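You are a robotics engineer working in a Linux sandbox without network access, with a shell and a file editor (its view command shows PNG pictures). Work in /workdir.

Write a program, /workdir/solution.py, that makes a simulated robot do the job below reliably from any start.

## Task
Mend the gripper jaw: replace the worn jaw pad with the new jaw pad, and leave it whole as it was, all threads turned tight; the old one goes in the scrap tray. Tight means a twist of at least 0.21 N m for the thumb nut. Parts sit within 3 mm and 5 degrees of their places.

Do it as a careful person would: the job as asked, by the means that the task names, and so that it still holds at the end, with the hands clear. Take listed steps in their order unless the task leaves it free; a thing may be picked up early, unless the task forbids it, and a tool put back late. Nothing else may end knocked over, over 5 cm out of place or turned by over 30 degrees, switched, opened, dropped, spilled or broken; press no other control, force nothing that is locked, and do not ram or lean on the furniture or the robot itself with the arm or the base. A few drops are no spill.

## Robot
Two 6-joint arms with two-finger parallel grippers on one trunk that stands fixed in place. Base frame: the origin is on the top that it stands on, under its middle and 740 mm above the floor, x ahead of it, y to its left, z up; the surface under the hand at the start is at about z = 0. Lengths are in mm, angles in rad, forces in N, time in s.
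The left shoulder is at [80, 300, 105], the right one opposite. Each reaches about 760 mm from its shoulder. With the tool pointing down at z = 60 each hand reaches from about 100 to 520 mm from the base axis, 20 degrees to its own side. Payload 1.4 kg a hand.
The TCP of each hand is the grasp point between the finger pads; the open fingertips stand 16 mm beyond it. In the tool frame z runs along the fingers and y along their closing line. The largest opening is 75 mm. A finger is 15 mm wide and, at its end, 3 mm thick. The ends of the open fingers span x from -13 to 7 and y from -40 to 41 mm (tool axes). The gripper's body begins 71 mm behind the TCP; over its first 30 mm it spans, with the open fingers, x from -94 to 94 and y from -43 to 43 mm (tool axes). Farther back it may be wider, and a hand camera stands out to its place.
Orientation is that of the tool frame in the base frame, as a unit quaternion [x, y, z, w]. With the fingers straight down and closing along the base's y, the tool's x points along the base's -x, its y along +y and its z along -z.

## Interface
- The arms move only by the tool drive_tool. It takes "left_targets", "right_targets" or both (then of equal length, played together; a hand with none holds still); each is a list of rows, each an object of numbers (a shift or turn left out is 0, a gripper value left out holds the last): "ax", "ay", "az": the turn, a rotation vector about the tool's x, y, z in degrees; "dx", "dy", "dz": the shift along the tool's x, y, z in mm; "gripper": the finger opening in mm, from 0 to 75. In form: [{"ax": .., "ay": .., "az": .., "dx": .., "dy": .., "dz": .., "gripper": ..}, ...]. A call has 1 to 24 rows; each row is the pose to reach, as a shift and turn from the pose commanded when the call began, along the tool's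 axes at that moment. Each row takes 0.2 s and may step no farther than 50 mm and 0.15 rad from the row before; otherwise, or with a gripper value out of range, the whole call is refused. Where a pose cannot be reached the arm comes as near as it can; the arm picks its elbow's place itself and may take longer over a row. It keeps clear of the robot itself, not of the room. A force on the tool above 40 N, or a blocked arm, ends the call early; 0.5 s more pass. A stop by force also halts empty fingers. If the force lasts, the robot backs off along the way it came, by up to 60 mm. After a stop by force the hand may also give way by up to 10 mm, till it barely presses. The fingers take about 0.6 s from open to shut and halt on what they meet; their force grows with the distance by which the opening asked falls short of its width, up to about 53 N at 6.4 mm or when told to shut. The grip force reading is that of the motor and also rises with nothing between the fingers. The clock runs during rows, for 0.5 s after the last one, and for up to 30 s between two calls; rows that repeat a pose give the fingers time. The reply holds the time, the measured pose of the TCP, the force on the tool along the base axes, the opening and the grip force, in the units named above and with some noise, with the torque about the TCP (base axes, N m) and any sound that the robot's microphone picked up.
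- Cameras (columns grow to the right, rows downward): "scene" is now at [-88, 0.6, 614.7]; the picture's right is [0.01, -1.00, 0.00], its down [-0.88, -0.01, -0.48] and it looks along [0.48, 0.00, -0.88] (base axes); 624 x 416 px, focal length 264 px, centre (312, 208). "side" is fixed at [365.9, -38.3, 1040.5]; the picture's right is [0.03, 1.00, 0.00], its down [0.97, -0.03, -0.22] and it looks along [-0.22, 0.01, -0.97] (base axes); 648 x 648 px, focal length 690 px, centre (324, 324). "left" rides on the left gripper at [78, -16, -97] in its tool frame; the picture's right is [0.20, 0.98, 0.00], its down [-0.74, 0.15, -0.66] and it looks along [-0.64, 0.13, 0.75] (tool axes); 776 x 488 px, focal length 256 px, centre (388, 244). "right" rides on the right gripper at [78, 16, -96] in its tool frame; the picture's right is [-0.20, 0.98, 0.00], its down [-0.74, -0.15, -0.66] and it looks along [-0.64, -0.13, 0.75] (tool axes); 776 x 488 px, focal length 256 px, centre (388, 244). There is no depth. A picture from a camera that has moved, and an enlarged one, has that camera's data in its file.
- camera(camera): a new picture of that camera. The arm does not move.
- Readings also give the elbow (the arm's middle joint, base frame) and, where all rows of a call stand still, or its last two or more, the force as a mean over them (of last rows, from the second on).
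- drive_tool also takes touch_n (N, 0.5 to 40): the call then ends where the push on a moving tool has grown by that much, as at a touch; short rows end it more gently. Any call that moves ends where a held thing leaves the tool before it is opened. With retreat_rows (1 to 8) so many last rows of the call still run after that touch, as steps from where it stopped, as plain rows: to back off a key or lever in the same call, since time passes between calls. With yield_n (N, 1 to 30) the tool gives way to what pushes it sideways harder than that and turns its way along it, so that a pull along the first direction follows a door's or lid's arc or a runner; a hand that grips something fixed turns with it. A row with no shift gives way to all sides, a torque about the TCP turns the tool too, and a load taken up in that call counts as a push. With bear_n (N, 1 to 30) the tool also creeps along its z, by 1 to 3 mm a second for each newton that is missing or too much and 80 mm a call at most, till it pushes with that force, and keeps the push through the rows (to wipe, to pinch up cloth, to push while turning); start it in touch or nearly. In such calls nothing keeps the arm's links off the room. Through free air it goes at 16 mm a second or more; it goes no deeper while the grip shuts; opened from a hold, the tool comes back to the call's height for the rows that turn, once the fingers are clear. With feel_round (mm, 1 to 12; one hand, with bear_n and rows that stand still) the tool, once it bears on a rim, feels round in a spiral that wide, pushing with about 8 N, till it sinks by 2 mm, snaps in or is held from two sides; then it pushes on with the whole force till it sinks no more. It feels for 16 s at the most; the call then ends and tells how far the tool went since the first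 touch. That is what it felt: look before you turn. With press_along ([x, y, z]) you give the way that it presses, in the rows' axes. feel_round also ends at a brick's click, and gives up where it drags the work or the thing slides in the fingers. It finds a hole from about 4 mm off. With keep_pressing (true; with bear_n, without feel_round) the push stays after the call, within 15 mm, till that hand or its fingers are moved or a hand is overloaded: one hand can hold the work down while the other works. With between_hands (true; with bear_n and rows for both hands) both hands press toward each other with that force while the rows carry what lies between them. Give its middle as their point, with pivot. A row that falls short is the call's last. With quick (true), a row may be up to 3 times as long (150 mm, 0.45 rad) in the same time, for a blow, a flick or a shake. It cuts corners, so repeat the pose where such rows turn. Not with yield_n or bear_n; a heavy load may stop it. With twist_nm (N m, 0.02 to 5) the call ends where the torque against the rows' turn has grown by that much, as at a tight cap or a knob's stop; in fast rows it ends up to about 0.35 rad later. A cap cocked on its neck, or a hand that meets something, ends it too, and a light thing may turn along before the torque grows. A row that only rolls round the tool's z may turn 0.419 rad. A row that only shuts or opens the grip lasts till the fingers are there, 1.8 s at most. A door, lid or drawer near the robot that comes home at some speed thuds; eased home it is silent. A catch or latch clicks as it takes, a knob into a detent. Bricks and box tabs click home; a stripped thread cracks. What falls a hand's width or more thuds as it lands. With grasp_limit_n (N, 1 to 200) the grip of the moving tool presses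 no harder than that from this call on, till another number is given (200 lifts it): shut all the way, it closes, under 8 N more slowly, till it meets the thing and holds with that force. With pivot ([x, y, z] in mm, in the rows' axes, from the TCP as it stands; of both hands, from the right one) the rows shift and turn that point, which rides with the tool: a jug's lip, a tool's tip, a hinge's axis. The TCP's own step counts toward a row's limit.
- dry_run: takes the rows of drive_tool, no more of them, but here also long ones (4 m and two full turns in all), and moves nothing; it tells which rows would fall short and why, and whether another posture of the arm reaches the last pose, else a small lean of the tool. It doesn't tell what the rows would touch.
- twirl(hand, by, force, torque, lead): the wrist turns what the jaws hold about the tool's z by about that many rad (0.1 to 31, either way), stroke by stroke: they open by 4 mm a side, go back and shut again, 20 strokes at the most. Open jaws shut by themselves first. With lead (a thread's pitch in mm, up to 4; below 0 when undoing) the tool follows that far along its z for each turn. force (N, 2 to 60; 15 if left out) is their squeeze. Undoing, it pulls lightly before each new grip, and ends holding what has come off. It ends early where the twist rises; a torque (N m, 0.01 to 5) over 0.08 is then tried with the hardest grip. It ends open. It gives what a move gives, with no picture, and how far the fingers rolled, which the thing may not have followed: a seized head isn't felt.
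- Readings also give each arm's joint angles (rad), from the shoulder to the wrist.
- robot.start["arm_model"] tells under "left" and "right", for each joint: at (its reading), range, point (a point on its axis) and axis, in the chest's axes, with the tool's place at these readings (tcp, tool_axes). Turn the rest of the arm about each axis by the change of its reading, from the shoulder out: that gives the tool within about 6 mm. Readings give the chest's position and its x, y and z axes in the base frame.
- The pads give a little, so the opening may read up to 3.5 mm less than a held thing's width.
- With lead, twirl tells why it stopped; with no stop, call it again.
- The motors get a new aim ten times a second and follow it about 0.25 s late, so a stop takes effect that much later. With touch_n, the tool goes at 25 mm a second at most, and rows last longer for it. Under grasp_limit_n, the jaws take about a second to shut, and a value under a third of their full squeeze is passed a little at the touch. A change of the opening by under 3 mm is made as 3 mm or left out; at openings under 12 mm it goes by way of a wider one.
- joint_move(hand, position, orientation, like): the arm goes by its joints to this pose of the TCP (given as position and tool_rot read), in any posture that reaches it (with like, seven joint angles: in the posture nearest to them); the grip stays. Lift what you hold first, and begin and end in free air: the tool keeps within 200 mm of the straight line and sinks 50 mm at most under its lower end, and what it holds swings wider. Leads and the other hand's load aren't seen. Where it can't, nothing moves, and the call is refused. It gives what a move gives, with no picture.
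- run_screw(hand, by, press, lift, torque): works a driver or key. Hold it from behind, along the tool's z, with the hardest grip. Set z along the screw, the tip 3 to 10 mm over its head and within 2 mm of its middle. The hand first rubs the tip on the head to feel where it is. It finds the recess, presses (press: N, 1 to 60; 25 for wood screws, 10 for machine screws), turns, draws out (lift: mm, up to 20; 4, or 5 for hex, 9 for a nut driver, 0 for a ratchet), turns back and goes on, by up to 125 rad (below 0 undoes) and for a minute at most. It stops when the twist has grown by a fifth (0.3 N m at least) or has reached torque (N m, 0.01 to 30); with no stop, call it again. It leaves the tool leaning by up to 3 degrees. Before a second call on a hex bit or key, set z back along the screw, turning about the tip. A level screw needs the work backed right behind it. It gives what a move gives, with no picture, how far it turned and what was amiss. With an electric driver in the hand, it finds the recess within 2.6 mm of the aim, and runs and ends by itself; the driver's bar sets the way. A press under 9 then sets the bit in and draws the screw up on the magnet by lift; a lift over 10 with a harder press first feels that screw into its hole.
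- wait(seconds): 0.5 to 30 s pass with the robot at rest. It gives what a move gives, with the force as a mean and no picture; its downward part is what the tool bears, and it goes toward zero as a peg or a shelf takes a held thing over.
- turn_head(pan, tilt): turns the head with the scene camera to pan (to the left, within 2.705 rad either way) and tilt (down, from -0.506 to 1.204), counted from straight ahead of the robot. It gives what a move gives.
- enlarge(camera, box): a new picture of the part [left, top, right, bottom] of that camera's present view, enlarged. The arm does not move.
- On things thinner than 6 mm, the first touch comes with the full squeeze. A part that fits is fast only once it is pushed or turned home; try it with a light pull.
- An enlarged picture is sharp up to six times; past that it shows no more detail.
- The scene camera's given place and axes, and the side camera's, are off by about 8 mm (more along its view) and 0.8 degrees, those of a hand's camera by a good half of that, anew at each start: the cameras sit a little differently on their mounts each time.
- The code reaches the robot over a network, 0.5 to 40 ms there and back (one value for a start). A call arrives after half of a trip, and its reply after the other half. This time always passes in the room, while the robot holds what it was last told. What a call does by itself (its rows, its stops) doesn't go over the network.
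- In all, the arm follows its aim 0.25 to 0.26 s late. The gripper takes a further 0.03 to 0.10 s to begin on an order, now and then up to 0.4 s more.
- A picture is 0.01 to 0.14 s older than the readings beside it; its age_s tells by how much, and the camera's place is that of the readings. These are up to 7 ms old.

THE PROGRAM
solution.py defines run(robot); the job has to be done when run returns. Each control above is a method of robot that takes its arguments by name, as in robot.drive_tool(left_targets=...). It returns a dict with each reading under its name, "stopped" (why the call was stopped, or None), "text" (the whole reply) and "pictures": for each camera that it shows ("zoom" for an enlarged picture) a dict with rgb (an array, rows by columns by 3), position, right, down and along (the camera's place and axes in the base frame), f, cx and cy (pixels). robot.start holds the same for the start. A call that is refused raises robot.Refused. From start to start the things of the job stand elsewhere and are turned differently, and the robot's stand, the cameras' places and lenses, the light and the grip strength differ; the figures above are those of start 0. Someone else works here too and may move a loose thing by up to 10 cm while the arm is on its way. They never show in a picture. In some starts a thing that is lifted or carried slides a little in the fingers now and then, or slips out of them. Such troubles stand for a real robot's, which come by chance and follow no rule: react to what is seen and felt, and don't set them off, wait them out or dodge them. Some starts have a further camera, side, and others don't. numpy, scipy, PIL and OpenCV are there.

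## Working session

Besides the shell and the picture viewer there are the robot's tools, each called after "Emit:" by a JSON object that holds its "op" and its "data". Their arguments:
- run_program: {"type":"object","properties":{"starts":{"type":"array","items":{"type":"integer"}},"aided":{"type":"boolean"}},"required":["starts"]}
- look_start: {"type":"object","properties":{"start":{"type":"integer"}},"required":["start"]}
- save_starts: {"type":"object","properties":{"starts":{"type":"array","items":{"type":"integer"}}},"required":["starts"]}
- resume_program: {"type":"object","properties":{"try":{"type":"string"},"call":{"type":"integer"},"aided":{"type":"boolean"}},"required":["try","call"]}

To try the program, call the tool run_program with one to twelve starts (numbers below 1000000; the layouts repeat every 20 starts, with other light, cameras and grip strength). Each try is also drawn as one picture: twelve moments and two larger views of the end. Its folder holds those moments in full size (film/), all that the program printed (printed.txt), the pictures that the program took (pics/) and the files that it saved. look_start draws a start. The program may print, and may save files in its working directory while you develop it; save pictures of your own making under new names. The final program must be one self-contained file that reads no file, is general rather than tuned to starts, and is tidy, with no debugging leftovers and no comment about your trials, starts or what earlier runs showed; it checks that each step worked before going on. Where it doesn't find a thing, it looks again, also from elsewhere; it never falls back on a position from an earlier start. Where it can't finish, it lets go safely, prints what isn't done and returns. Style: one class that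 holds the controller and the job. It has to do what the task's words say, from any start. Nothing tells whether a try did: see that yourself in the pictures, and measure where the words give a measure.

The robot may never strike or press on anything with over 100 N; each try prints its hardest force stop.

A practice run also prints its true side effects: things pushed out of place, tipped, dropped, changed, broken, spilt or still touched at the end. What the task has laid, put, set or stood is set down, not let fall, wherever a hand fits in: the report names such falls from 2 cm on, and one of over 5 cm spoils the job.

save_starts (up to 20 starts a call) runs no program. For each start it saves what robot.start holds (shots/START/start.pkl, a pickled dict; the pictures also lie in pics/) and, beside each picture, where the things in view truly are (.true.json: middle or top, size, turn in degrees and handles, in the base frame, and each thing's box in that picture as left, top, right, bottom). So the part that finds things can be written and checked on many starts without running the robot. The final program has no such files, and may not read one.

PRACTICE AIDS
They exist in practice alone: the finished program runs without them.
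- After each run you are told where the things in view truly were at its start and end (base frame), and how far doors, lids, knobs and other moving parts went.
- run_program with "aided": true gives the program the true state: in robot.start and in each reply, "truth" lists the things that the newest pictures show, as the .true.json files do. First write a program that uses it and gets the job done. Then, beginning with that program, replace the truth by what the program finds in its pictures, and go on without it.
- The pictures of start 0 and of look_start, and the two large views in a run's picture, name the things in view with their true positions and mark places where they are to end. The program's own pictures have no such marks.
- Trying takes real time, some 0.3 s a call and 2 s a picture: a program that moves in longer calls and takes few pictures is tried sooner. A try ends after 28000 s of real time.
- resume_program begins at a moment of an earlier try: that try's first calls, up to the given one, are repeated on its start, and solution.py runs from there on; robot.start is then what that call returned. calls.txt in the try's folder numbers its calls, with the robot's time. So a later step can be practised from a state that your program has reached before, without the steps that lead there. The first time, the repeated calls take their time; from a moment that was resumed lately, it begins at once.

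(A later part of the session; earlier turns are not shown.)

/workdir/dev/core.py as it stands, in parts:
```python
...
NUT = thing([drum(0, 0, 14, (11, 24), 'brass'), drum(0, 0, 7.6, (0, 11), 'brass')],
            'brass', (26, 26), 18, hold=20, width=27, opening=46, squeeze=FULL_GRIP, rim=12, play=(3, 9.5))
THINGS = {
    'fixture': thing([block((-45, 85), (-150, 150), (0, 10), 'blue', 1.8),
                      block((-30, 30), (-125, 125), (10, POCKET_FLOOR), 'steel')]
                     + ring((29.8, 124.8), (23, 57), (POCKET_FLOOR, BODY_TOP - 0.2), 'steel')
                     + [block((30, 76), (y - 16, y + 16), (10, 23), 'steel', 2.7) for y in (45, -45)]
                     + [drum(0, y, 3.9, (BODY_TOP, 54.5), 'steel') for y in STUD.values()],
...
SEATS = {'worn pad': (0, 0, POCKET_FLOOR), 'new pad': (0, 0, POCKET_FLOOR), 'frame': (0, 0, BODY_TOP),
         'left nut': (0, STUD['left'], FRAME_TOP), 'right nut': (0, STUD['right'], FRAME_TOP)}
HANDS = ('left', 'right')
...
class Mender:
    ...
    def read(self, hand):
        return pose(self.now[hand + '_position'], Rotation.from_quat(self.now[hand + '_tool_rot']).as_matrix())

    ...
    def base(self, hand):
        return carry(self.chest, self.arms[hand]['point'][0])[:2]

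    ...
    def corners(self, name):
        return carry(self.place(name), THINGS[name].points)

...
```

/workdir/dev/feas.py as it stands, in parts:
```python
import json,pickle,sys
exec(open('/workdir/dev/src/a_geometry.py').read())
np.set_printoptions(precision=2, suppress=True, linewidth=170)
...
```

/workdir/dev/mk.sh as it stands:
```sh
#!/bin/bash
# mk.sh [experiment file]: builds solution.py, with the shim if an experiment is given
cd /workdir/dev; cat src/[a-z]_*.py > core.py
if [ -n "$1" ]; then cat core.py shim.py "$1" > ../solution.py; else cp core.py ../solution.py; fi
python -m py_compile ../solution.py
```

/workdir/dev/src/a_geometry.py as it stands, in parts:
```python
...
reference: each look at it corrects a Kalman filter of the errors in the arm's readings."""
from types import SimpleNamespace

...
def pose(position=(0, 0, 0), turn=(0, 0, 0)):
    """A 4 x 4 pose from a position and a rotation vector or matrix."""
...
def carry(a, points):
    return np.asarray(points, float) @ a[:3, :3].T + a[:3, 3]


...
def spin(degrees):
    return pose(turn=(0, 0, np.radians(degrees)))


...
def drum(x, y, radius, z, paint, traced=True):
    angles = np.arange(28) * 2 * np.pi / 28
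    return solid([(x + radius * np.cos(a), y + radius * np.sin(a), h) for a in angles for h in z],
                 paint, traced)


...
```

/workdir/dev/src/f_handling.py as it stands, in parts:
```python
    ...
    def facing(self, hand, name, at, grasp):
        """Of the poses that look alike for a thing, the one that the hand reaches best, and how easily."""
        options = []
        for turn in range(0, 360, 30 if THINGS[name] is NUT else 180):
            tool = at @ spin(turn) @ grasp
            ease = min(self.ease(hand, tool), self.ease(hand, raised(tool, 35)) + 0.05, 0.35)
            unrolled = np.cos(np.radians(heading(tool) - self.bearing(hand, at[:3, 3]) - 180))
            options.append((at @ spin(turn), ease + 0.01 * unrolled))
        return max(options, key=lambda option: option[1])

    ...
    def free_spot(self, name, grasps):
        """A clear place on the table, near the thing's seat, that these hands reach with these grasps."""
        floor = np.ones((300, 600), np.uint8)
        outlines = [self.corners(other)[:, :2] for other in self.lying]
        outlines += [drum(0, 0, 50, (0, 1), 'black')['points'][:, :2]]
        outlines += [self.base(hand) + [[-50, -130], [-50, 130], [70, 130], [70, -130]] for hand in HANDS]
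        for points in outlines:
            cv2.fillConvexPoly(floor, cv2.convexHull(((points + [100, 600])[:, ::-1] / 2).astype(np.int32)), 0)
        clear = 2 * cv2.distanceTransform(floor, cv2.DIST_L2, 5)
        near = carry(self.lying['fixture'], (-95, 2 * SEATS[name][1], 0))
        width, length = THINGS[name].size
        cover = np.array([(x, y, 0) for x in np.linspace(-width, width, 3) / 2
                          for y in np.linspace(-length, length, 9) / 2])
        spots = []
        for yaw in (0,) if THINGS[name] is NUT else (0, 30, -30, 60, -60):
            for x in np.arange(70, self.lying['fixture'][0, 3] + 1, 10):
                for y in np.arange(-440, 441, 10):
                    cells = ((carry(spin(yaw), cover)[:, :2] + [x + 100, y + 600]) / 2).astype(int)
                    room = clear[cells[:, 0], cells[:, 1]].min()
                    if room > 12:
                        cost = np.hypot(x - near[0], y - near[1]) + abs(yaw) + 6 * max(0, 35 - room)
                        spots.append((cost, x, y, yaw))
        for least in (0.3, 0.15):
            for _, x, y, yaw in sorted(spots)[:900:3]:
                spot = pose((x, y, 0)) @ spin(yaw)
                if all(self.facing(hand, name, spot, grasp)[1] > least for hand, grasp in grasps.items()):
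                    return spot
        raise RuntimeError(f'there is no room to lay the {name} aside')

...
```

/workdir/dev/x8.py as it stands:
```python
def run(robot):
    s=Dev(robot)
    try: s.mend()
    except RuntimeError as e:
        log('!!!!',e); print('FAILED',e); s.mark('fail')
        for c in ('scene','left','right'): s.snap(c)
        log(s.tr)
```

```bash
cd /workdir/dev; python - <<'E'
p='src/f_handling.py'; s=open(p).read()
s=s.replace("30 if THINGS[name] is NUT else 180","60 if THINGS[name] is NUT else 180")
old=s[s.index("        floor = np.ones"):s.index("        raise RuntimeError(f'there is no room")]
new='''        depth = self.lying['fixture'][0, 3] + 150
        floor = np.zeros((350, 700), np.uint8)
        floor[50:int(depth / 2) + 50, 100:600] = 1
        outlines = [self.corners(other)[:, :2] for other in self.lying]
        outlines += [drum(0, 0, 50, (0, 1), 'black')['points'][:, :2]]
        outlines += [self.base(hand) + [[-50, -120], [-50, 120], [70, 120], [70, -120]] for hand in HANDS]
        for points in outlines:
            cv2.fillConvexPoly(floor, cv2.convexHull(((points + [100, 700])[:, ::-1] / 2).astype(np.int32)), 0)
        clear = 2 * cv2.distanceTransform(floor, cv2.DIST_L2, 5)
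        near = carry(self.lying['fixture'], (-95, 2 * SEATS[name][1], 0))
        width, length = THINGS[name].size
        cover = np.array([(x, y, 0) for x in np.linspace(-width, width, 3) / 2
                          for y in np.linspace(-length, length, 9) / 2])
        spots = []
        for yaw in (0,) if THINGS[name] is NUT else (0, 30, -30, 60, -60, 90):
            turned = carry(spin(yaw), cover)[:, :2]
            for x, y in product(np.arange(100, depth, 10), np.arange(-440, 441, 20)):
                room = clear[tuple(((turned + [x + 100, y + 700]) / 2).astype(int).T)].min()
                if room > 12:
                    spots.append((np.hypot(x - near[0], y - near[1]) + abs(yaw) + 6 * max(0, 35 - room), x, y, yaw))
        for least in (0.3, 0.15):
            for _, x, y, yaw in sorted(spots)[:600]:
                spot = pose((x, y, 0)) @ spin(yaw)
                if all(self.facing(hand, name, spot, grasp)[1] > least for hand, grasp in grasps.items()):
                    return spot
'''
s=s.replace(old,new); open(p,'w').write(s)
p='src/a_geometry.py'; s=open(p).read()
s=s.replace("from types","from itertools import product\nfrom types"); open(p,'w').write(s)
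E
./mk.sh x8.py; python spots.py
```

```text
0 [250. -30.] l [160. 140.] 0 e0.35 | r [ 170. -200.] 0 e0.35 | r [140. -20.] 0 e0.31 | r sh0 ln0 e0.36/0.35 | l sh0 ln-10 e0.36/0.36 2s
1 [300.  20.] l [200. 140.] 0 e0.36 | r [ 200. -160.] 0 e0.36 | l [130. -20.] 0 e0.33 | r sh0 ln-10 e0.36/0.35 | l sh0 ln0 e0.36/0.29 2s
2 [250. -30.] l [160. 140.] 0 e0.35 | r [ 170. -200.] 0 e0.35 | r [140. -20.] 0 e0.31 | r sh0 ln0 e0.36/0.35 | l sh0 ln-10 e0.35/0.36 1s
3 [250. -30.] l [150. 120.] 0 e0.36 | r [ 170. -200.] 0 e0.35 | r [150. -40.] 0 e0.36 | r sh0 ln0 e0.36/0.35 | l sh0 ln-10 e0.36/0.36 2s
4 [300.  20.] l [200. 200.] 0 e0.35 | r [ 200. -160.] 0 e0.36 | l [190.  20.] 0 e0.36 | r sh0 ln-10 e0.36/0.35 | l sh0 ln0 e0.31/0.29 2s
5 [250.  70.] l [200. 280.] 0 e0.31 | r [ 150. -120.] 0 e0.36 | l [160.  20.] 0 e0.36 | r sh0 ln-10 e0.36/0.35 | l sh0 ln0 e0.31/0.36 1s
6 [300. -80.] l [200.  60.] 0 e0.36 | r [ 200. -260.] 0 e0.35 | r [ 190. -100.] 0 e0.36 | r sh0 ln0 e0.36/0.35 | r sh0 ln-20 e0.36/0.36 1s
7 [200.  70.] l [200. 280.] 0 e0.32 | r [ 100. -120.] 0 e0.36 | l [310. 360.] 0 e0.35 | r sh0 ln-10 e0.36/0.35 | l sh0 ln-10 e0.26/0.27 2s
8 [250. -80.] l [150. 100.] 0 e0.36 | r [ 170. -200.] 0 e0.35 | r [160. -40.] 0 e0.36 | r sh0 ln0 e0.36/0.35 | l sh0 ln-10 e0.18/0.36 2s
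9 [300. 120.] l [200. 240.] 0 e0.34 | r [200. -60.] 0 e0.36 | l [210. 100.] 0 e0.36 | r sh0 ln-20 e0.36/0.35 | l sh0 ln0 e0.30/0.36 2s
10 [250. -30.] l [160. 140.] 0 e0.35 | r [ 170. -200.] 0 e0.35 | r [140. -20.] 0 e0.31 | r sh0 ln0 e0.36/0.35 | l sh0 ln-10 e0.36/0.36 2s
11 [200. -80.] l [100. 100.] 0 e0.36 | r [ 100. -120.] 0 e0.36 | r [ 310. -360.] 0 e0.35 | r sh0 ln0 e0.36/0.35 | r sh0 ln-20 e0.36/0.36 2s
12 [300.  20.] l [270. 220.] 0 e0.36 | r [ 200. -160.] 0 e0.36 | l [190.   0.] 0 e0.36 | r sh0 ln-10 e0.36/0.35 | l sh0 ln0 e0.31/0.29 1s
13 [300. -80.] l [240. 120.] 0 e0.36 | r [ 200. -260.] 0 e0.35 | r [ 190. -100.] 0 e0.36 | r sh0 ln0 e0.36/0.35 | l sh0 ln-20 e0.27/0.36 1s
14 [300.  20.] l [200. 200.] 0 e0.35 | r [ 200. -160.] 0 e0.36 | l [190.  20.] 0 e0.36 | r sh0 ln-10 e0.36/0.35 | l sh0 ln0 e0.34/0.29 2s
15 [250.  70.] l [200. 280.] 0 e0.31 | r [ 150. -120.] 0 e0.36 | l [150.  40.] 0 e0.36 | r sh0 ln-10 e0.36/0.35 | l sh0 ln0 e0.36/0.36 1s
16 [300. -80.] l [200. 100.] 0 e0.36 | r [ 200. -260.] 0 e0.35 | r [190. -80.] 0 e0.36 | r sh0 ln0 e0.36/0.35 | l sh0 ln-10 e0.34/0.28 2s
17 [300.  20.] l [190. 200.] 0 e0.35 | r [ 200. -160.] 0 e0.36 | l [190.  20.] 0 e0.36 | r sh0 ln-10 e0.36/0.35 | l sh0 ln0 e0.28/0.29 2s
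18 [250. -30.] l [160. 140.] 0 e0.35 | r [ 170. -200.] 0 e0.35 | r [140. -20.] 0 e0.31 | r sh0 ln0 e0.36/0.35 | l sh0 ln-10 e0.36/0.36 2s
19 [250. -30.] l [150. 120.] 0 e0.36 | r [ 170. -200.] 0 e0.35 | r [150. -40.] 0 e0.36 | r sh0 ln0 e0.36/0.35 | l sh0 ln0 e0.32/0.25 2s
```

View /tmp/a.png

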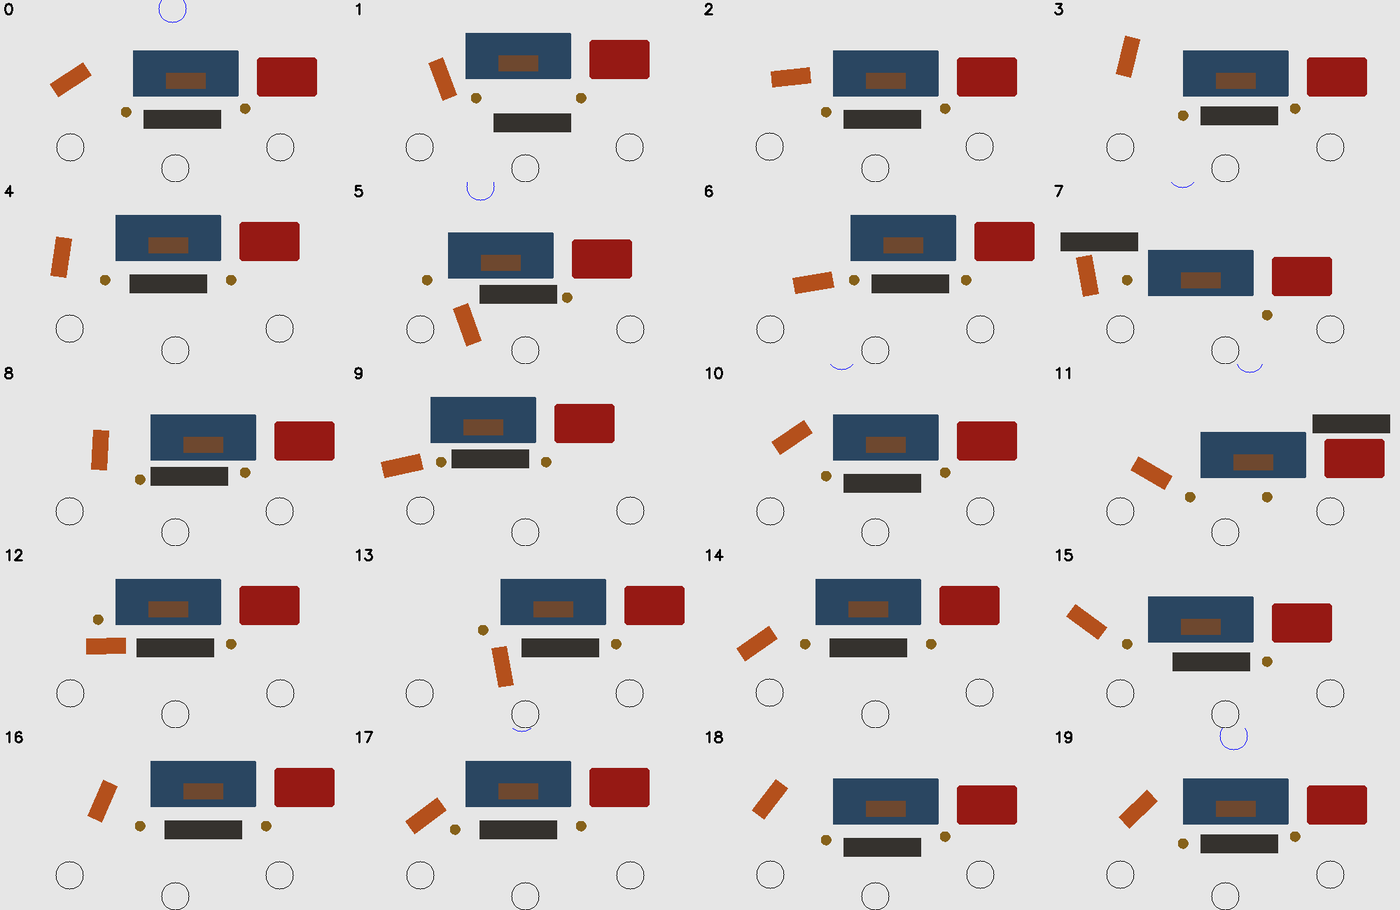

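Emit:
{"op": "run_program", "data": {"starts": [0,1,5,6,7,9,11,13], "aided": true}}

```text
start 0: the program ran to its end; ended at 1239 s after 856 calls; force stops 0; side effects: none; picture: runs/022_start0/film.png
truly, at the start (base frame, mm): new jaw pad middle [252.0, 298.0, 13.0], turned -57.0 degrees; clamp frame middle [250.0, -30.0, 38.0], turned -90.0 degrees; thumb nut middle [250.0, 60.0, 55.0], turned -90.0 degrees; thumb nut middle [250.0, -120.0, 55.0], turned -90.0 degrees; worn jaw pad middle [250.0, -30.0, 42.0], turned -90.0 degrees; jaw scrap top [260.0, -320.0, 4.0], turned -90.0 degrees; scrap tray middle [260.0, -320.0, 18.0], turned -90.0 degrees; marker pen middle [620.0, 440.0, 9.0], turned -75.0 degrees; leaflet middle [455.0, 8.0, 133.0], turned -86.0 degrees; folding rule middle [620.0, -510.0, 17.0], turned -97.0 degrees
truly, at the end (base frame, mm): new jaw pad middle [250.0, -30.0, 42.0], turned -90.0 degrees; clamp frame middle [249.0, -30.0, 38.0], turned -90.0 degrees; thumb nut middle [250.0, 60.0, 54.0], turned -87.0 degrees; thumb nut middle [250.0, -120.0, 55.0], turned -43.0 degrees; worn jaw pad middle [259.0, -321.0, 17.0], turned 90.0 degrees; jaw scrap top [260.0, -320.0, 4.0], turned -90.0 degrees; scrap tray middle [260.0, -320.0, 18.0], turned -90.0 degrees; marker pen middle [620.0, 440.0, 9.0], turned -75.0 degrees; folding rule middle [620.0, -510.0, 17.0], turned -97.0 degrees
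right 0.64
left 0.55
right 0.37

start 1: the program ran to its end; ended at 1124 s after 763 calls; force stops 0; side effects: none; picture: runs/022_start1/film.png
truly, at the start (base frame, mm): new jaw pad middle [254.0, 235.0, 13.0], turned -159.0 degrees; clamp frame middle [300.0, 20.0, 38.0], turned -90.0 degrees; thumb nut middle [300.0, 110.0, 55.0], turned -90.0 degrees; thumb nut middle [300.0, -70.0, 55.0], turned -90.0 degrees; worn jaw pad middle [300.0, 20.0, 42.0], turned -90.0 degrees; jaw scrap top [310.0, -270.0, 4.0], turned -90.0 degrees; scrap tray middle [310.0, -270.0, 18.0], turned -90.0 degrees; leaflet middle [547.0, 66.0, 133.0], turned -94.0 degrees; folding rule middle [670.0, -460.0, 17.0], turned -97.0 degrees; marker pen middle [670.0, 490.0, 9.0], turned -75.0 degrees
truly, at the end (base frame, mm): new jaw pad middle [300.0, 19.0, 42.0], turned 90.0 degrees; clamp frame middle [299.0, 20.0, 38.0], turned -90.0 degrees; thumb nut middle [300.0, 110.0, 54.0], turned -98.0 degrees; thumb nut middle [300.0, -70.0, 55.0], turned 68.0 degrees; worn jaw pad middle [310.0, -271.0, 17.0], turned -90.0 degrees; jaw scrap top [310.0, -270.0, 4.0], turned -90.0 degrees; scrap tray middle [310.0, -270.0, 18.0], turned -90.0 degrees
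right 0.405
left 0.44
right 0.635

start 5: the program ran to its end; ended at 681 s after 878 calls; force stops 0; side effects: none; picture: runs/022_start5/film.png
truly, at the start (base frame, mm): new jaw pad middle [72.0, 165.0, 13.0], turned -160.0 degrees; clamp frame middle [250.0, 70.0, 38.0], turned -90.0 degrees; thumb nut middle [250.0, 160.0, 55.0], turned -90.0 degrees; thumb nut middle [250.0, -20.0, 55.0], turned -90.0 degrees; worn jaw pad middle [250.0, 70.0, 42.0], turned -90.0 degrees; jaw scrap top [260.0, -220.0, 4.0], turned -90.0 degrees; scrap tray middle [260.0, -220.0, 18.0], turned -90.0 degrees; leaflet middle [468.0, 127.0, 133.0], turned -77.0 degrees; folding rule middle [620.0, -410.0, 17.0], turned -97.0 degrees; marker pen middle [620.0, 540.0, 9.0], turned -75.0 degrees
truly, at the end (base frame, mm): new jaw pad middle [72.0, 165.0, 13.0], turned -160.0 degrees; clamp frame middle [156.0, 32.0, 5.0], turned -90.0 degrees; thumb nut middle [206.0, 273.0, 12.0], turned -85.0 degrees; thumb nut middle [156.0, -108.0, 12.0], turned 1.0 degrees; worn jaw pad middle [262.0, -219.0, 17.0], turned -90.0 degrees; jaw scrap top [260.0, -220.0, 4.0], turned -90.0 degrees; scrap tray middle [260.0, -220.0, 18.0], turned -90.0 degrees; leaflet middle [468.0, 127.0, 133.0], turned -77.0 degrees; folding rule middle [620.0, -410.0, 17.0], turned -97.0 degrees; marker pen middle [620.0, 540.0, 9.0], turned -75.0 degrees
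Trying again: the new pad is out of reach.
Trying again: the new pad is out of reach.
Trying again: the new pad is out of reach.
Trying again: the new pad is out of reach.
Trying again: the new pad is out of reach.
Trying again: the new pad is out of reach.
Trying again: the new pad is out of reach.
Trying again: the new pad is out of reach.
FAILED the new pad could not be brought to the seat

start 6: the program ran to its end; ended at 1139 s after 789 calls; force stops 0; side effects: none; picture: runs/022_start6/film.png
truly, at the start (base frame, mm): new jaw pad middle [192.0, 176.0, 13.0], turned -81.0 degrees; clamp frame middle [300.0, -80.0, 38.0], turned -90.0 degrees; thumb nut middle [300.0, 10.0, 55.0], turned -90.0 degrees; thumb nut middle [300.0, -170.0, 55.0], turned -90.0 degrees; worn jaw pad middle [300.0, -80.0, 42.0], turned -90.0 degrees; jaw scrap top [310.0, -370.0, 4.0], turned -90.0 degrees; scrap tray middle [310.0, -370.0, 18.0], turned -90.0 degrees; marker pen middle [670.0, 390.0, 9.0], turned -75.0 degrees; leaflet middle [620.0, -35.0, 133.0], turned -85.0 degrees; folding rule middle [670.0, -560.0, 17.0], turned -97.0 degrees
truly, at the end (base frame, mm): new jaw pad middle [299.0, -80.0, 42.0], turned -90.0 degrees; clamp frame middle [299.0, -80.0, 38.0], turned -90.0 degrees; thumb nut middle [300.0, 10.0, 54.0], turned 95.0 degrees; thumb nut middle [300.0, -170.0, 55.0], turned 30.0 degrees; worn jaw pad middle [308.0, -372.0, 17.0], turned 90.0 degrees; jaw scrap top [310.0, -370.0, 4.0], turned -90.0 degrees; scrap tray middle [310.0, -370.0, 18.0], turned -90.0 degrees
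right 0.48
left 0.43
right 0.49

start 7: the program ran to its end; ended at 1245 s after 882 calls; force stops 0; side effects: none; picture: runs/022_start7/film.png
truly, at the start (base frame, mm): new jaw pad middle [212.0, 393.0, 13.0], turned -170.0 degrees; clamp frame middle [200.0, 70.0, 38.0], turned -90.0 degrees; thumb nut middle [200.0, 160.0, 55.0], turned -90.0 degrees; thumb nut middle [200.0, -20.0, 55.0], turned -90.0 degrees; worn jaw pad middle [200.0, 70.0, 42.0], turned -90.0 degrees; jaw scrap top [210.0, -220.0, 4.0], turned -90.0 degrees; leaflet middle [505.0, 121.0, 133.0], turned -82.0 degrees; folding rule middle [570.0, -410.0, 17.0], turned -97.0 degrees; scrap tray middle [210.0, -220.0, 18.0], turned -90.0 degrees; marker pen middle [570.0, 540.0, 9.0], turned -75.0 degrees
truly, at the end (base frame, mm): new jaw pad middle [200.0, 69.0, 42.0], turned 90.0 degrees; clamp frame middle [199.0, 70.0, 38.0], turned -90.0 degrees; thumb nut middle [200.0, 160.0, 54.0], turned 152.0 degrees; thumb nut middle [200.0, -20.0, 55.0], turned 10.0 degrees; worn jaw pad middle [212.0, -219.0, 17.0], turned -90.0 degrees; jaw scrap top [210.0, -220.0, 4.0], turned -90.0 degrees; scrap tray middle [210.0, -220.0, 18.0], turned -90.0 degrees; marker pen middle [570.0, 540.0, 9.0], turned -75.0 degrees; folding rule middle [570.0, -410.0, 17.0], turned -97.0 degrees
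right 0.355
left 0.45
right 0.355

start 9: the program ran to its end; ended at 1189 s after 836 calls; force stops 0; side effects: none; picture: runs/022_start9/film.png
truly, at the start (base frame, mm): new jaw pad middle [189.0, 351.0, 13.0], turned 102.0 degrees; clamp frame middle [300.0, 120.0, 38.0], turned -90.0 degrees; thumb nut middle [300.0, 210.0, 55.0], turned -90.0 degrees; thumb nut middle [300.0, 30.0, 55.0], turned -90.0 degrees; worn jaw pad middle [300.0, 120.0, 42.0], turned -90.0 degrees; jaw scrap top [310.0, -170.0, 4.0], turned -90.0 degrees; scrap tray middle [310.0, -170.0, 18.0], turned -90.0 degrees; leaflet middle [588.0, 84.0, 133.0], turned -105.0 degrees; folding rule middle [670.0, -360.0, 17.0], turned -97.0 degrees; marker pen middle [670.0, 590.0, 9.0], turned -75.0 degrees
truly, at the end (base frame, mm): new jaw pad middle [300.0, 119.0, 42.0], turned -90.0 degrees; clamp frame middle [299.0, 120.0, 38.0], turned -90.0 degrees; thumb nut middle [300.0, 210.0, 54.0], turned -170.0 degrees; thumb nut middle [300.0, 30.0, 55.0], turned 79.0 degrees; worn jaw pad middle [313.0, -167.0, 17.0], turned -91.0 degrees; jaw scrap top [310.0, -170.0, 4.0], turned -90.0 degrees; scrap tray middle [310.0, -170.0, 18.0], turned -90.0 degrees
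Trying again: the worn pad is not where it was put.
right 0.375
left 0.51
right 0.365

start 11: the program ran to its end; ended at 487 s after 378 calls; force stops 0; side effects: jaw frame is still touched; picture: runs/022_start11/film.png
truly, at the start (base frame, mm): new jaw pad middle [168.0, 210.0, 13.0], turned 59.0 degrees; clamp frame middle [200.0, -80.0, 38.0], turned -90.0 degrees; thumb nut middle [200.0, 10.0, 55.0], turned -90.0 degrees; thumb nut middle [200.0, -170.0, 55.0], turned -90.0 degrees; worn jaw pad middle [200.0, -80.0, 42.0], turned -90.0 degrees; jaw scrap top [210.0, -370.0, 4.0], turned -90.0 degrees; scrap tray middle [210.0, -370.0, 18.0], turned -90.0 degrees; marker pen middle [570.0, 390.0, 9.0], turned -75.0 degrees; leaflet middle [496.0, -71.0, 133.0], turned -109.0 degrees; folding rule middle [570.0, -560.0, 17.0], turned -97.0 degrees
truly, at the end (base frame, mm): new jaw pad middle [168.0, 210.0, 13.0], turned 59.0 degrees; clamp frame middle [221.0, -466.0, 101.0], turned 130.0 degrees; thumb nut middle [174.0, 144.0, 12.0], turned -45.0 degrees; thumb nut middle [214.0, -262.0, 12.0], turned 8.0 degrees; worn jaw pad middle [200.0, -80.0, 42.0], turned -90.0 degrees; jaw scrap top [210.0, -370.0, 4.0], turned -90.0 degrees; scrap tray middle [210.0, -370.0, 18.0], turned -90.0 degrees; folding rule middle [570.0, -560.0, 17.0], turned -97.0 degrees; marker pen middle [570.0, 390.0, 9.0], turned -75.0 degrees
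Trying again: the way with the left nut was cut short.
Trying again: there is no room to lay the frame aside.
Trying again: there is no room to lay the frame aside.
Trying again: there is no room to lay the frame aside.
Trying again: there is no room to lay the frame aside.
Trying again: there is no room to lay the frame aside.
Trying again: there is no room to lay the frame aside.
Trying again: there is no room to lay the frame aside.
Trying again: there is no room to lay the frame aside.
FAILED the frame could not be brought to the table

start 13: the program ran to its end; ended at 1204 s after 824 calls; force stops 0; side effects: none; picture: runs/022_start13/film.png
truly, at the start (base frame, mm): new jaw pad middle [135.0, 64.0, 13.0], turned 10.0 degrees; clamp frame middle [300.0, -80.0, 38.0], turned -90.0 degrees; thumb nut middle [300.0, 10.0, 55.0], turned -90.0 degrees; thumb nut middle [300.0, -170.0, 55.0], turned -90.0 degrees; worn jaw pad middle [300.0, -80.0, 42.0], turned -90.0 degrees; jaw scrap top [310.0, -370.0, 4.0], turned -90.0 degrees; scrap tray middle [310.0, -370.0, 18.0], turned -90.0 degrees; leaflet middle [580.0, -153.0, 133.0], turned -97.0 degrees; marker pen middle [670.0, 390.0, 9.0], turned -75.0 degrees; folding rule middle [670.0, -560.0, 17.0], turned -97.0 degrees
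truly, at the end (base frame, mm): new jaw pad middle [299.0, -81.0, 42.0], turned 90.0 degrees; clamp frame middle [299.0, -80.0, 38.0], turned -90.0 degrees; thumb nut middle [300.0, 10.0, 54.0], turned 132.0 degrees; thumb nut middle [300.0, -170.0, 55.0], turned -31.0 degrees; worn jaw pad middle [310.0, -372.0, 17.0], turned 90.0 degrees; jaw scrap top [310.0, -370.0, 4.0], turned -90.0 degrees; scrap tray middle [310.0, -370.0, 18.0], turned -90.0 degrees
right 0.365
left 0.5800000000000001
right 0.5650000000000001
```

```bash
cd /workdir/runs; for s in 0 1 7; do echo == $s; awk '/before_tighten/{p=1} p' 022_start$s/log.txt | grep -E "tighten|>>>>" | grep -v "settle<\|stroke<\|cruise<\|rise" | sed -E 's/^([0-9]+) t[0-9]+ ([a-z_]+)[^ ]* .* yaw (-?[0-9]+) F .* M \[[^,]*,[^,]*, ([^]]*)\] w ([0-9.]+).*/\2:\3:\4:\5/; s/^tighten://' | tr '\n' ' ' | sed 's/####/\n####/g'; echo; grep ">>>> drag" 022_start$s/log.txt; done
```

```text
== 0

#### before_tighten_right763 at call 763 grip:-88:0.05:26.4 -91:0.19:26.4 -96:0.2:26.4 -101:0.2:26.4 -105:0.23:26.4 -110:0.22:26.4 -116:0.23:26.4 -121:0.24:26.4 -126:0.21:26.4 -131:0.21:26.4 -136:0.26:26.4 -141:0.22:26.4 -145:0.27:26.4 -151:0.28:26.4 -156:0.25:26.4 -161:0.27:26.4 -165:0.23:26.4 -171:0.27:26.4 -175:0.23:26.4 180:0.28:26.4 175:0.25:26.4 grip:173:0.05:45.6 grip:-88:-0.04:26.4 -90:0.19:26.4 -95:0.29:26.4 -100:0.3:26.4 -104:0.3:26.4 -109:0.26:26.4 -115:0.3:26.4 -119:0.29:26.4 -124:0.28:26.4 -129:0.35:26.4 -134:0.37:26.4 -139:0.33:26.4 -144:0.39:26.4 -149:0.35:26.4 -154:0.35:26.4 -159:0.34:26.4 -164:0.35:26.4 -169:0.36:26.4 -174:0.34:26.4 -178:0.4:26.4 178:0.73:26.7 grip:174:0.08:45.6 >>>> tight right 0.64 
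#### before_tighten_left820 at call 820 grip:178:0.03:26.7 174:0.06:26.7 171:0.35:26.4 167:0.61:26.4 grip:164:0.05:46.5 >>>> tight left 0.55 
#### before_tighten_right840 at call 840 grip:-88:-0.06:26.4 -89:0.46:26.4 grip:-92:0.07:45.6 >>>> tight right 0.37 
>>>> drag left 0.06
>>>> drag right 0.09
== 1

#### before_tighten_right676 at call 676 grip:-87:0.04:26.9 -90:0.19:26.9 -95:0.24:26.8 -100:0.22:26.8 -105:0.27:26.9 -110:0.24:26.9 -115:0.25:26.9 -120:0.28:26.9 -125:0.24:26.9 -129:0.25:26.9 -134:0.25:26.9 -140:0.26:26.9 -145:0.34:26.9 -150:0.31:26.9 -155:0.28:26.9 -159:0.33:26.9 -164:0.3:26.9 -169:0.29:26.9 -174:0.32:26.9 -179:0.29:26.9 176:0.32:26.9 grip:174:0.05:45.9 grip:-87:0.09:26.4 -89:0.32:26.4 -93:0.3:26.4 -98:0.34:26.4 -103:0.38:26.4 -108:0.34:26.4 -113:0.35:26.4 -118:0.35:26.4 -123:0.38:26.4 -128:0.35:26.4 -133:0.38:26.4 -138:0.41:26.5 -143:0.42:26.5 -148:0.5:26.5 grip:-150:0.06:46.5 >>>> tight right 0.405 
#### before_tighten_left728 at call 728 grip:-168:-0.07:26.7 -171:0.25:26.4 -174:0.51:26.4 grip:-177:0.03:46.4 >>>> tight left 0.44 
#### before_tighten_right745 at call 745 grip:-87:0.01:26.5 -88:0.36:26.5 -92:0.41:26.5 -98:0.42:26.5 -102:0.73:26.5 grip:-105:0.09:45.5 >>>> tight right 0.635 
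>>>> drag left 0.07
>>>> drag right 0.095
== 7

#### before_tighten_right805 at call 805 grip:-69:0.07:26.7 -72:0.25:26.7 -77:0.28:26.7 -82:0.26:26.7 -87:0.28:26.7 -92:0.26:26.7 -97:0.25:26.7 -102:0.27:26.7 -107:0.27:26.7 -112:0.26:26.7 -117:0.3:26.7 -122:0.29:26.7 -127:0.32:26.7 -132:0.26:26.7 -137:0.31:26.7 -141:0.31:26.7 -147:0.3:26.7 -152:0.32:26.7 -157:0.28:26.7 -162:0.32:26.7 -167:0.34:26.7 grip:-169:0.06:45.6 grip:-70:0.04:26.4 -72:0.36:26.4 -76:0.31:26.4 -81:0.41:26.4 -86:0.35:26.4 -91:0.42:26.4 grip:-94:0.06:46.5 >>>> tight right 0.355 
#### before_tighten_left850 at call 850 grip:-174:0.01:27.0 -175:0.52:27.0 grip:-178:0.09:45.9 >>>> tight left 0.45 
#### before_tighten_right863 at call 863 grip:-69:0.02:27.0 -71:0.38:27.0 -76:0.42:27.0 grip:-78:0.04:45.9 >>>> tight right 0.355 
>>>> drag left 0.07
>>>> drag right 0.065
```

```bash
cd /workdir/runs; grep -n "fit fixture" 022_start11/log.txt | head -3 | cut -c1-200; grep -n -B4 -A3 "!!!! mishap" 022_start11/log.txt | head -24 | cut -c1-420;  echo; awk '/before_new_pad_seat/{p=1} p' 022_start5/log.txt | head -60 | sed -E 's/ [lr] x[0-9]+//' | cut -c1-260 | awk 'NR<8 || NR%3==0'; grep "fit new pad" 022_start5/log.txt | head -3 | cut -c1-250
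```

```text
8:      [11] fit fixture share 0.93 moved [-0.05 -0.84  5.16] [ 0.    1.21 -0.47] sd [0.33 0.15 0.68]
9:      [11] fit fixture share 0.93 moved [-0.09  0.01  0.17] [0.02 0.13 0.01] sd [0.33 0.15 0.64]
10:      [13] fit fixture share 0.99 moved [7.58 0.85 7.36] [-0.07  0.66 -0.03] sd [2.8  2.61 0.84]
125-      [130] fit fixture share 0.90 moved [-0.58  2.13 -1.77] [ 0.14 -0.37  0.47] sd [0.23 0.21 0.25]
126-      [130] fit left nut share 0.84 moved [ 0.32  0.43 -9.18] [-0.8   1.43  0.01] sd [0.07 0.18 0.19] centre [179.81  10.68  75.95] tilt [1.61 0.73] yaw 118.8 TRUE ([201.0, 9.0, 76.0], 69.0, 0)
127-131 t206 line<rise<cruise l x1  at [179.6    9.12  97.79] yaw -151 F [-0.8, 1.0, -2.1] M [-0.06, -0.06, 0.0] w 26.4 
128-132 t208 cruise<bring<lay_aside l x8  at [131.85  73.08 103.14] yaw 177 F [0.6, 0.7, -1.0] M [-0.06, 0.0, -0.05] w 0.0 stopped in row 5 (left hand): the held thing left the tool; the commanded pose is now the measured one
129:!!!! mishap left nut the way with the left nut was cut short
130-#### mishap132 at call 132
131-133 t209 grip<release<recover l x1 {'grasp_limit_n': 200, 'g': 46} at [132.16  73.29 103.14] yaw 177 F [0.1, 1.0, -0.5] M [0.01, 0.0, -0.01] w 45.6 
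132-134 t214 cruise<rest<recover l x24  at [215.14 453.35 115.13] yaw -129 F [0.5, -0.5, -0.3] M [0.01, -0.02, 0.03] w 45.6 
--
277-276 t429 line<rise<take r x2  at [178.38 -77.42  80.76] yaw -91 F [-0.5, -0.3, -3.8] M [0.07, -0.09, -0.04] w 51.6 
278-277 t430 line<rise<take r x1  at [177.12 -76.9   88.74] yaw -90 F [1.4, 2.0, -3.8] M [0.06, -0.06, 0.05] w 51.6 
279-      [279] fit fixture share 0.99 moved [-0.76 -1.18  0.86] [-0.17  0.21  0.05] sd [0.77 0.46 0.49]
280-      [279] fit frame share 0.81 moved [ 0.06 -1.2   0.74] [ 0.47 -0.02  0.05] sd [0.1  0.46 0.33] centre [177.9  -77.44  74.2 ] tilt [0.04 0.18] yaw 179.7 TRUE ([200.0, -79.0, 74.0], -90.0, 0)
281:!!!! mishap frame there is no room to lay the frame aside
282-#### mishap279 at call 279
283-280 t442 cruise<rest<recover r x24  at [ 222.46 -447.49  114.65] yaw 141 F [2.4, -2.5, -0.5] M [0.01, -0.01, 0.02] w 51.6 
284-281 t443 cruise<rest<recover r x2  at [ 196.41 -464.44  116.32] yaw 130 F [3.2, -2.5, -0.5] M [0.01, 0.0, -0.05] w 51.6 
--
295-!!!! after recover [ 195.63 -463.41   97.45] TRUE [([219.0, -466.0, 103.0], 130.0, 1)]
296-      [292] fit fixture share 0.00 moved [0. 0. 0.] [0. 0. 0.] sd [3.79 3.11 1.63]
297-      [292] fit fixture share 0.00 moved [0. 0. 0.] [0. 0. 0.] sd [7.59 6.22 3.26]
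298-      [292] fit frame share 0.93 moved [-0.43  0.53  0.03] [-0.13 -0.11  0.05] sd [0.08 0.19 0.28] centre [ 195.18 -462.81  102.48] tilt [-0.81  0.32] yaw 40.1 TRUE ([219.0, -466.0, 103.0], 130.0, 1)
299:!!!! mishap frame there is no room to lay the frame aside
300-#### mishap292 at call 292

#### before_new_pad_seat at call 334
335 dry_run right hand would fall short: row 14, 15, 16, 17 (row 14: the arm would meet the other arm; short by 8.0 mm and 0.035 rad; no clear posture reaches the
336 dry_run right hand would fall short: row 15, 16, 17 (row 15: the arm would meet the robot's body; short by 6.0 mm and 0.0 rad; no clear posture reaches the la
337 t504 line<rise<cruise  at [ 253.59 -214.06   98.76] yaw -91 F [-2.4, -0.9, -3.6] M [0.02, -0.09, -0.02] w 42.5 
338 t508 cruise<rest<use  at [ 201.26 -463.45  115.63] yaw 130 F [0.6, 0.4, -0.1] M [-0.06, -0.01, 0.05] w 42.5 
339 t509 grip<release<pick {'grasp_limit_n': 200, 'g': 42} at [197.82 461.73 115.07] yaw -130 F [0.9, 0.4, 0.5] M [0.01, -0.02, 0.01] w 41.4 
340 dry_run left hand would fall short: row 13, 14, 15, 16, 17, 18 (row 13: joint 6 at its end (1 is at the shoulder); short by 16.0 mm and 2.897 rad; no clear po
342 dry_run right hand would fall short: row 11, 12, 13, 14, 15, 16, 17, 18 (row 11: the arm would meet the robot's body; short by 5.0 mm and 0.0 rad; no clear po
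345 dry_run left hand would fall short: row 13, 14, 15, 16, 17, 18 (row 13: joint 6 at its end (1 is at the shoulder); short by 17.0 mm and 2.88 rad; no clear pos
348 t514 cruise<rest<use  at [ 198.1  -464.71  115.21] yaw 130 F [-0.4, 2.3, -0.5] M [-0.02, -0.03, 0.01] w 42.5 
351 dry_run left hand would fall short: row 13, 17, 18 (row 13: the arm would meet the robot's body; short by 26.0 mm and 5.288 rad; no clear posture reaches the 
354 dry_run right hand would fall short: row 10, 11, 12, 13, 14, 15, 16, 17, 18, 19, 20, 21 (row 10: joint 6 at its end (1 is at the shoulder); short by 15.0 mm a
357 dry_run left hand would fall short: row 12, 13, 14, 15, 16, 17, 18 (row 12: joint 6 at its end (1 is at the shoulder); short by 23.0 mm and 3.142 rad; another
360 dry_run right hand would fall short: row 10, 11, 12, 13, 14, 15, 16, 17, 18, 19, 20, 21 (row 10: joint 6 at its end (1 is at the shoulder); short by 16.0 mm a
363 dry_run left hand would fall short: row 12, 13, 14, 15, 16, 17, 18 (row 12: joint 6 at its end (1 is at the shoulder); short by 19.0 mm and 3.159 rad; another
366 t519 cruise<rest<use  at [197.5  464.68 115.  ] yaw -130 F [-1.0, -3.0, -2.2] M [0.12, 0.03, 0.06] w 41.4 
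369 dry_run right hand would fall short: row 10, 11, 12, 13, 14, 15, 16, 17, 18, 19, 20, 21 (row 10: joint 6 at its end (1 is at the shoulder); short by 14.0 mm a
372 dry_run left hand would fall short: row 13, 14, 15, 16, 17, 18 (row 13: joint 6 at its end (1 is at the shoulder); short by 15.0 mm and 2.583 rad; no clear po
375 dry_run left hand would fall short: row 12, 13, 14, 15, 16, 17, 18 (row 12: joint 6 at its end (1 is at the shoulder); short by 23.0 mm and 3.159 rad; another
378 dry_run right hand would fall short: row 15, 16, 17 (row 15: the arm would meet the robot's body; short by 12.0 mm and 0.0 rad; no clear posture reaches the l
381 t523 cruise<rest<use  at [ 198.09 -464.52  115.2 ] yaw 130 F [-1.3, -0.1, 0.2] M [0.01, 0.0, -0.02] w 42.5 
384 t524 cruise<rest<use  at [198.54 464.92 114.86] yaw -130 F [1.1, 0.6, 0.7] M [-0.03, -0.03, -0.03] w 41.4 
!!!! mishap new pad the new pad is out of reach
388 t526 cruise<rest<recover  at [ 198.19 -464.62  115.3 ] yaw 130 F [-0.7, 1.0, -0.1] M [0.02, 0.0, 0.01] w 42.5 
      [392] fit new pad share 1.00 moved [ 0.06  0.19 -0.94] [ 0.04 -0.31 -0.07] sd [0.37 0.69 1.93] centre [ 67.06 173.52   6.69] tilt [-0.76  0.11] yaw -70.2 TRUE ([72.0, 165.0, 13.0], -160.0, 0)
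      [17] fit new pad share 0.94 moved [ 3.75  4.95 -4.36] [-0.09 -0.24  1.88] sd [0.42 0.76 2.09] centre [ 66.69 172.97   8.64] tilt [-0.25  0.08] yaw -70.1 TRUE ([72.0, 165.0, 13.0], -160.0, 0)
      [17] fit new pad share 1.00 moved [ 0.42  0.36 -1.01] [-0.07 -0.21 -0.04] sd [0.31 0.6  1.54] centre [ 67.07 173.34   7.63] tilt [-0.46  0.16] yaw -70.2 TRUE ([72.0, 165.0, 13.0], -160.0, 0)
      [392] fit new pad share 1.00 moved [ 0.06  0.19 -0.94] [ 0.04 -0.31 -0.07] sd [0.37 0.69 1.93] centre [ 67.06 173.52   6.69] tilt [-0.76  0.11] yaw -70.2 TRUE ([72.0, 165.0, 13.0], -160.0, 0)
```

```bash
cd /workdir/runs; grep -il "crack" 022_*/log.txt; for s in 0 7; do echo == $s; awk '/before_run_left/{p=1} p' 022_start$s/log.txt | grep -E "stroke<run_down|fit (left|right) nut|####|>>>>" | sed -E 's/^([0-9]+) t[0-9]+ ([a-z_]+)[^ ]* .* yaw (-?[0-9]+) F .* M \[[^,]*,[^,]*, ([^]]*)\] w ([0-9.]+)( stopped in row [0-9]+)?.*/S:\3:\4\6/; s/.*centre \[[^ ]* *[^ ]* *[^ ]* *([0-9.]+) *\] tilt.*TRUE \(\[[^,]*,[^,]*, ([0-9.]+)\], (-?[0-9.]+).*/[\2 \3]/' | uniq | tr '\n' ' ' | sed 's/####/\n####/g' | cut -c1-1500; echo; done
```

```text
== 0

#### before_run_left at call 536 [62.0 47.0] S:34:0.05 [62.0 -145.0] S:33:0.06 [61.0 22.0] S:33:0.12 [60.0 -168.0] S:34:0.1 [60.0 -2.0] S:33:-0.02 [59.0 166.0] S:34:0.06 [58.0 -26.0] S:33:0.03 [58.0 140.0] S:33:0.05 [57.0 -51.0] S:33:0.12 [56.0 115.0] S:33:0.05 [56.0 -75.0] S:33:0.06 [55.0 92.0] S:47:0.03 stopped in row 23 >>>> drag left 0.06 
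#### before_right_nut_seat at call 636 [12.0 -108.0] [81.0 -108.0] [88.0 -43.0] [74.0 -43.0] [62.0 -43.0] 
#### before_run_right at call 672 [62.0 -43.0] S:127:0.1 [62.0 123.0] S:127:0.08 [61.0 -69.0] S:128:0.11 [60.0 99.0] S:127:0.07 [60.0 -96.0] S:128:0.07 [59.0 72.0] S:127:0.03 [58.0 -121.0] S:128:0.07 [58.0 49.0] S:127:0.1 [57.0 -144.0] S:128:0.14 [56.0 23.0] S:128:0.18 [56.0 -166.0] S:-95:-0.02 stopped in row 8 >>>> drag right 0.09 
#### before_tighten_right763 at call 763 [55.0 139.0] [55.0 42.0] >>>> tight right 0.64 
#### before_tighten_left820 at call 820 [54.0 -87.0] >>>> tight left 0.55 
#### before_tighten_right840 at call 840 [55.0 -43.0] >>>> tight right 0.37 

== 7

#### before_run_left at call 567 [62.0 -77.0] S:42:0.09 [62.0 91.0] S:42:0.07 [61.0 -100.0] S:42:0.03 [60.0 66.0] S:41:0.06 [60.0 -126.0] S:41:0.09 [59.0 41.0] S:42:0.1 [58.0 -153.0] S:41:0.08 [58.0 15.0] S:41:0.04 [57.0 179.0] S:42:0.05 [56.0 -13.0] S:42:0.09 [56.0 153.0] S:42:0.07 [55.0 -37.0] S:63:-0.06 stopped in row 22 >>>> drag left 0.07 
#### before_right_nut_seat at call 670 [12.0 -61.0] [80.0 -61.0] [83.0 2.0] [72.0 2.0] [68.0 2.0] [62.0 2.0] 
#### before_run_right at call 709 [62.0 2.0] S:145:0.04 [62.0 167.0] S:146:0.04 [61.0 -23.0] S:145:0.03 [60.0 143.0] S:145:0.09 [60.0 -50.0] S:146:0.04 [59.0 118.0] S:146:0.07 [58.0 -77.0] S:145:0.07 [58.0 91.0] S:145:0.06 [57.0 -103.0] S:146:0.11 [56.0 67.0] S:146:0.19 [56.0 -124.0] S:-126:-0.12 stopped in row 14 >>>> drag right 0.065 
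#### before_tighten_right805 at call 805 [55.0 131.0] [55.0 36.0] >>>> tight right 0.355 
#### before_tighten_left850 at call 850 [54.0 152.0] >>>> tight left 0.45 
#### before_tighten_right863 at call 863 [55.0 16.0] >>>> tight right 0.355 
```

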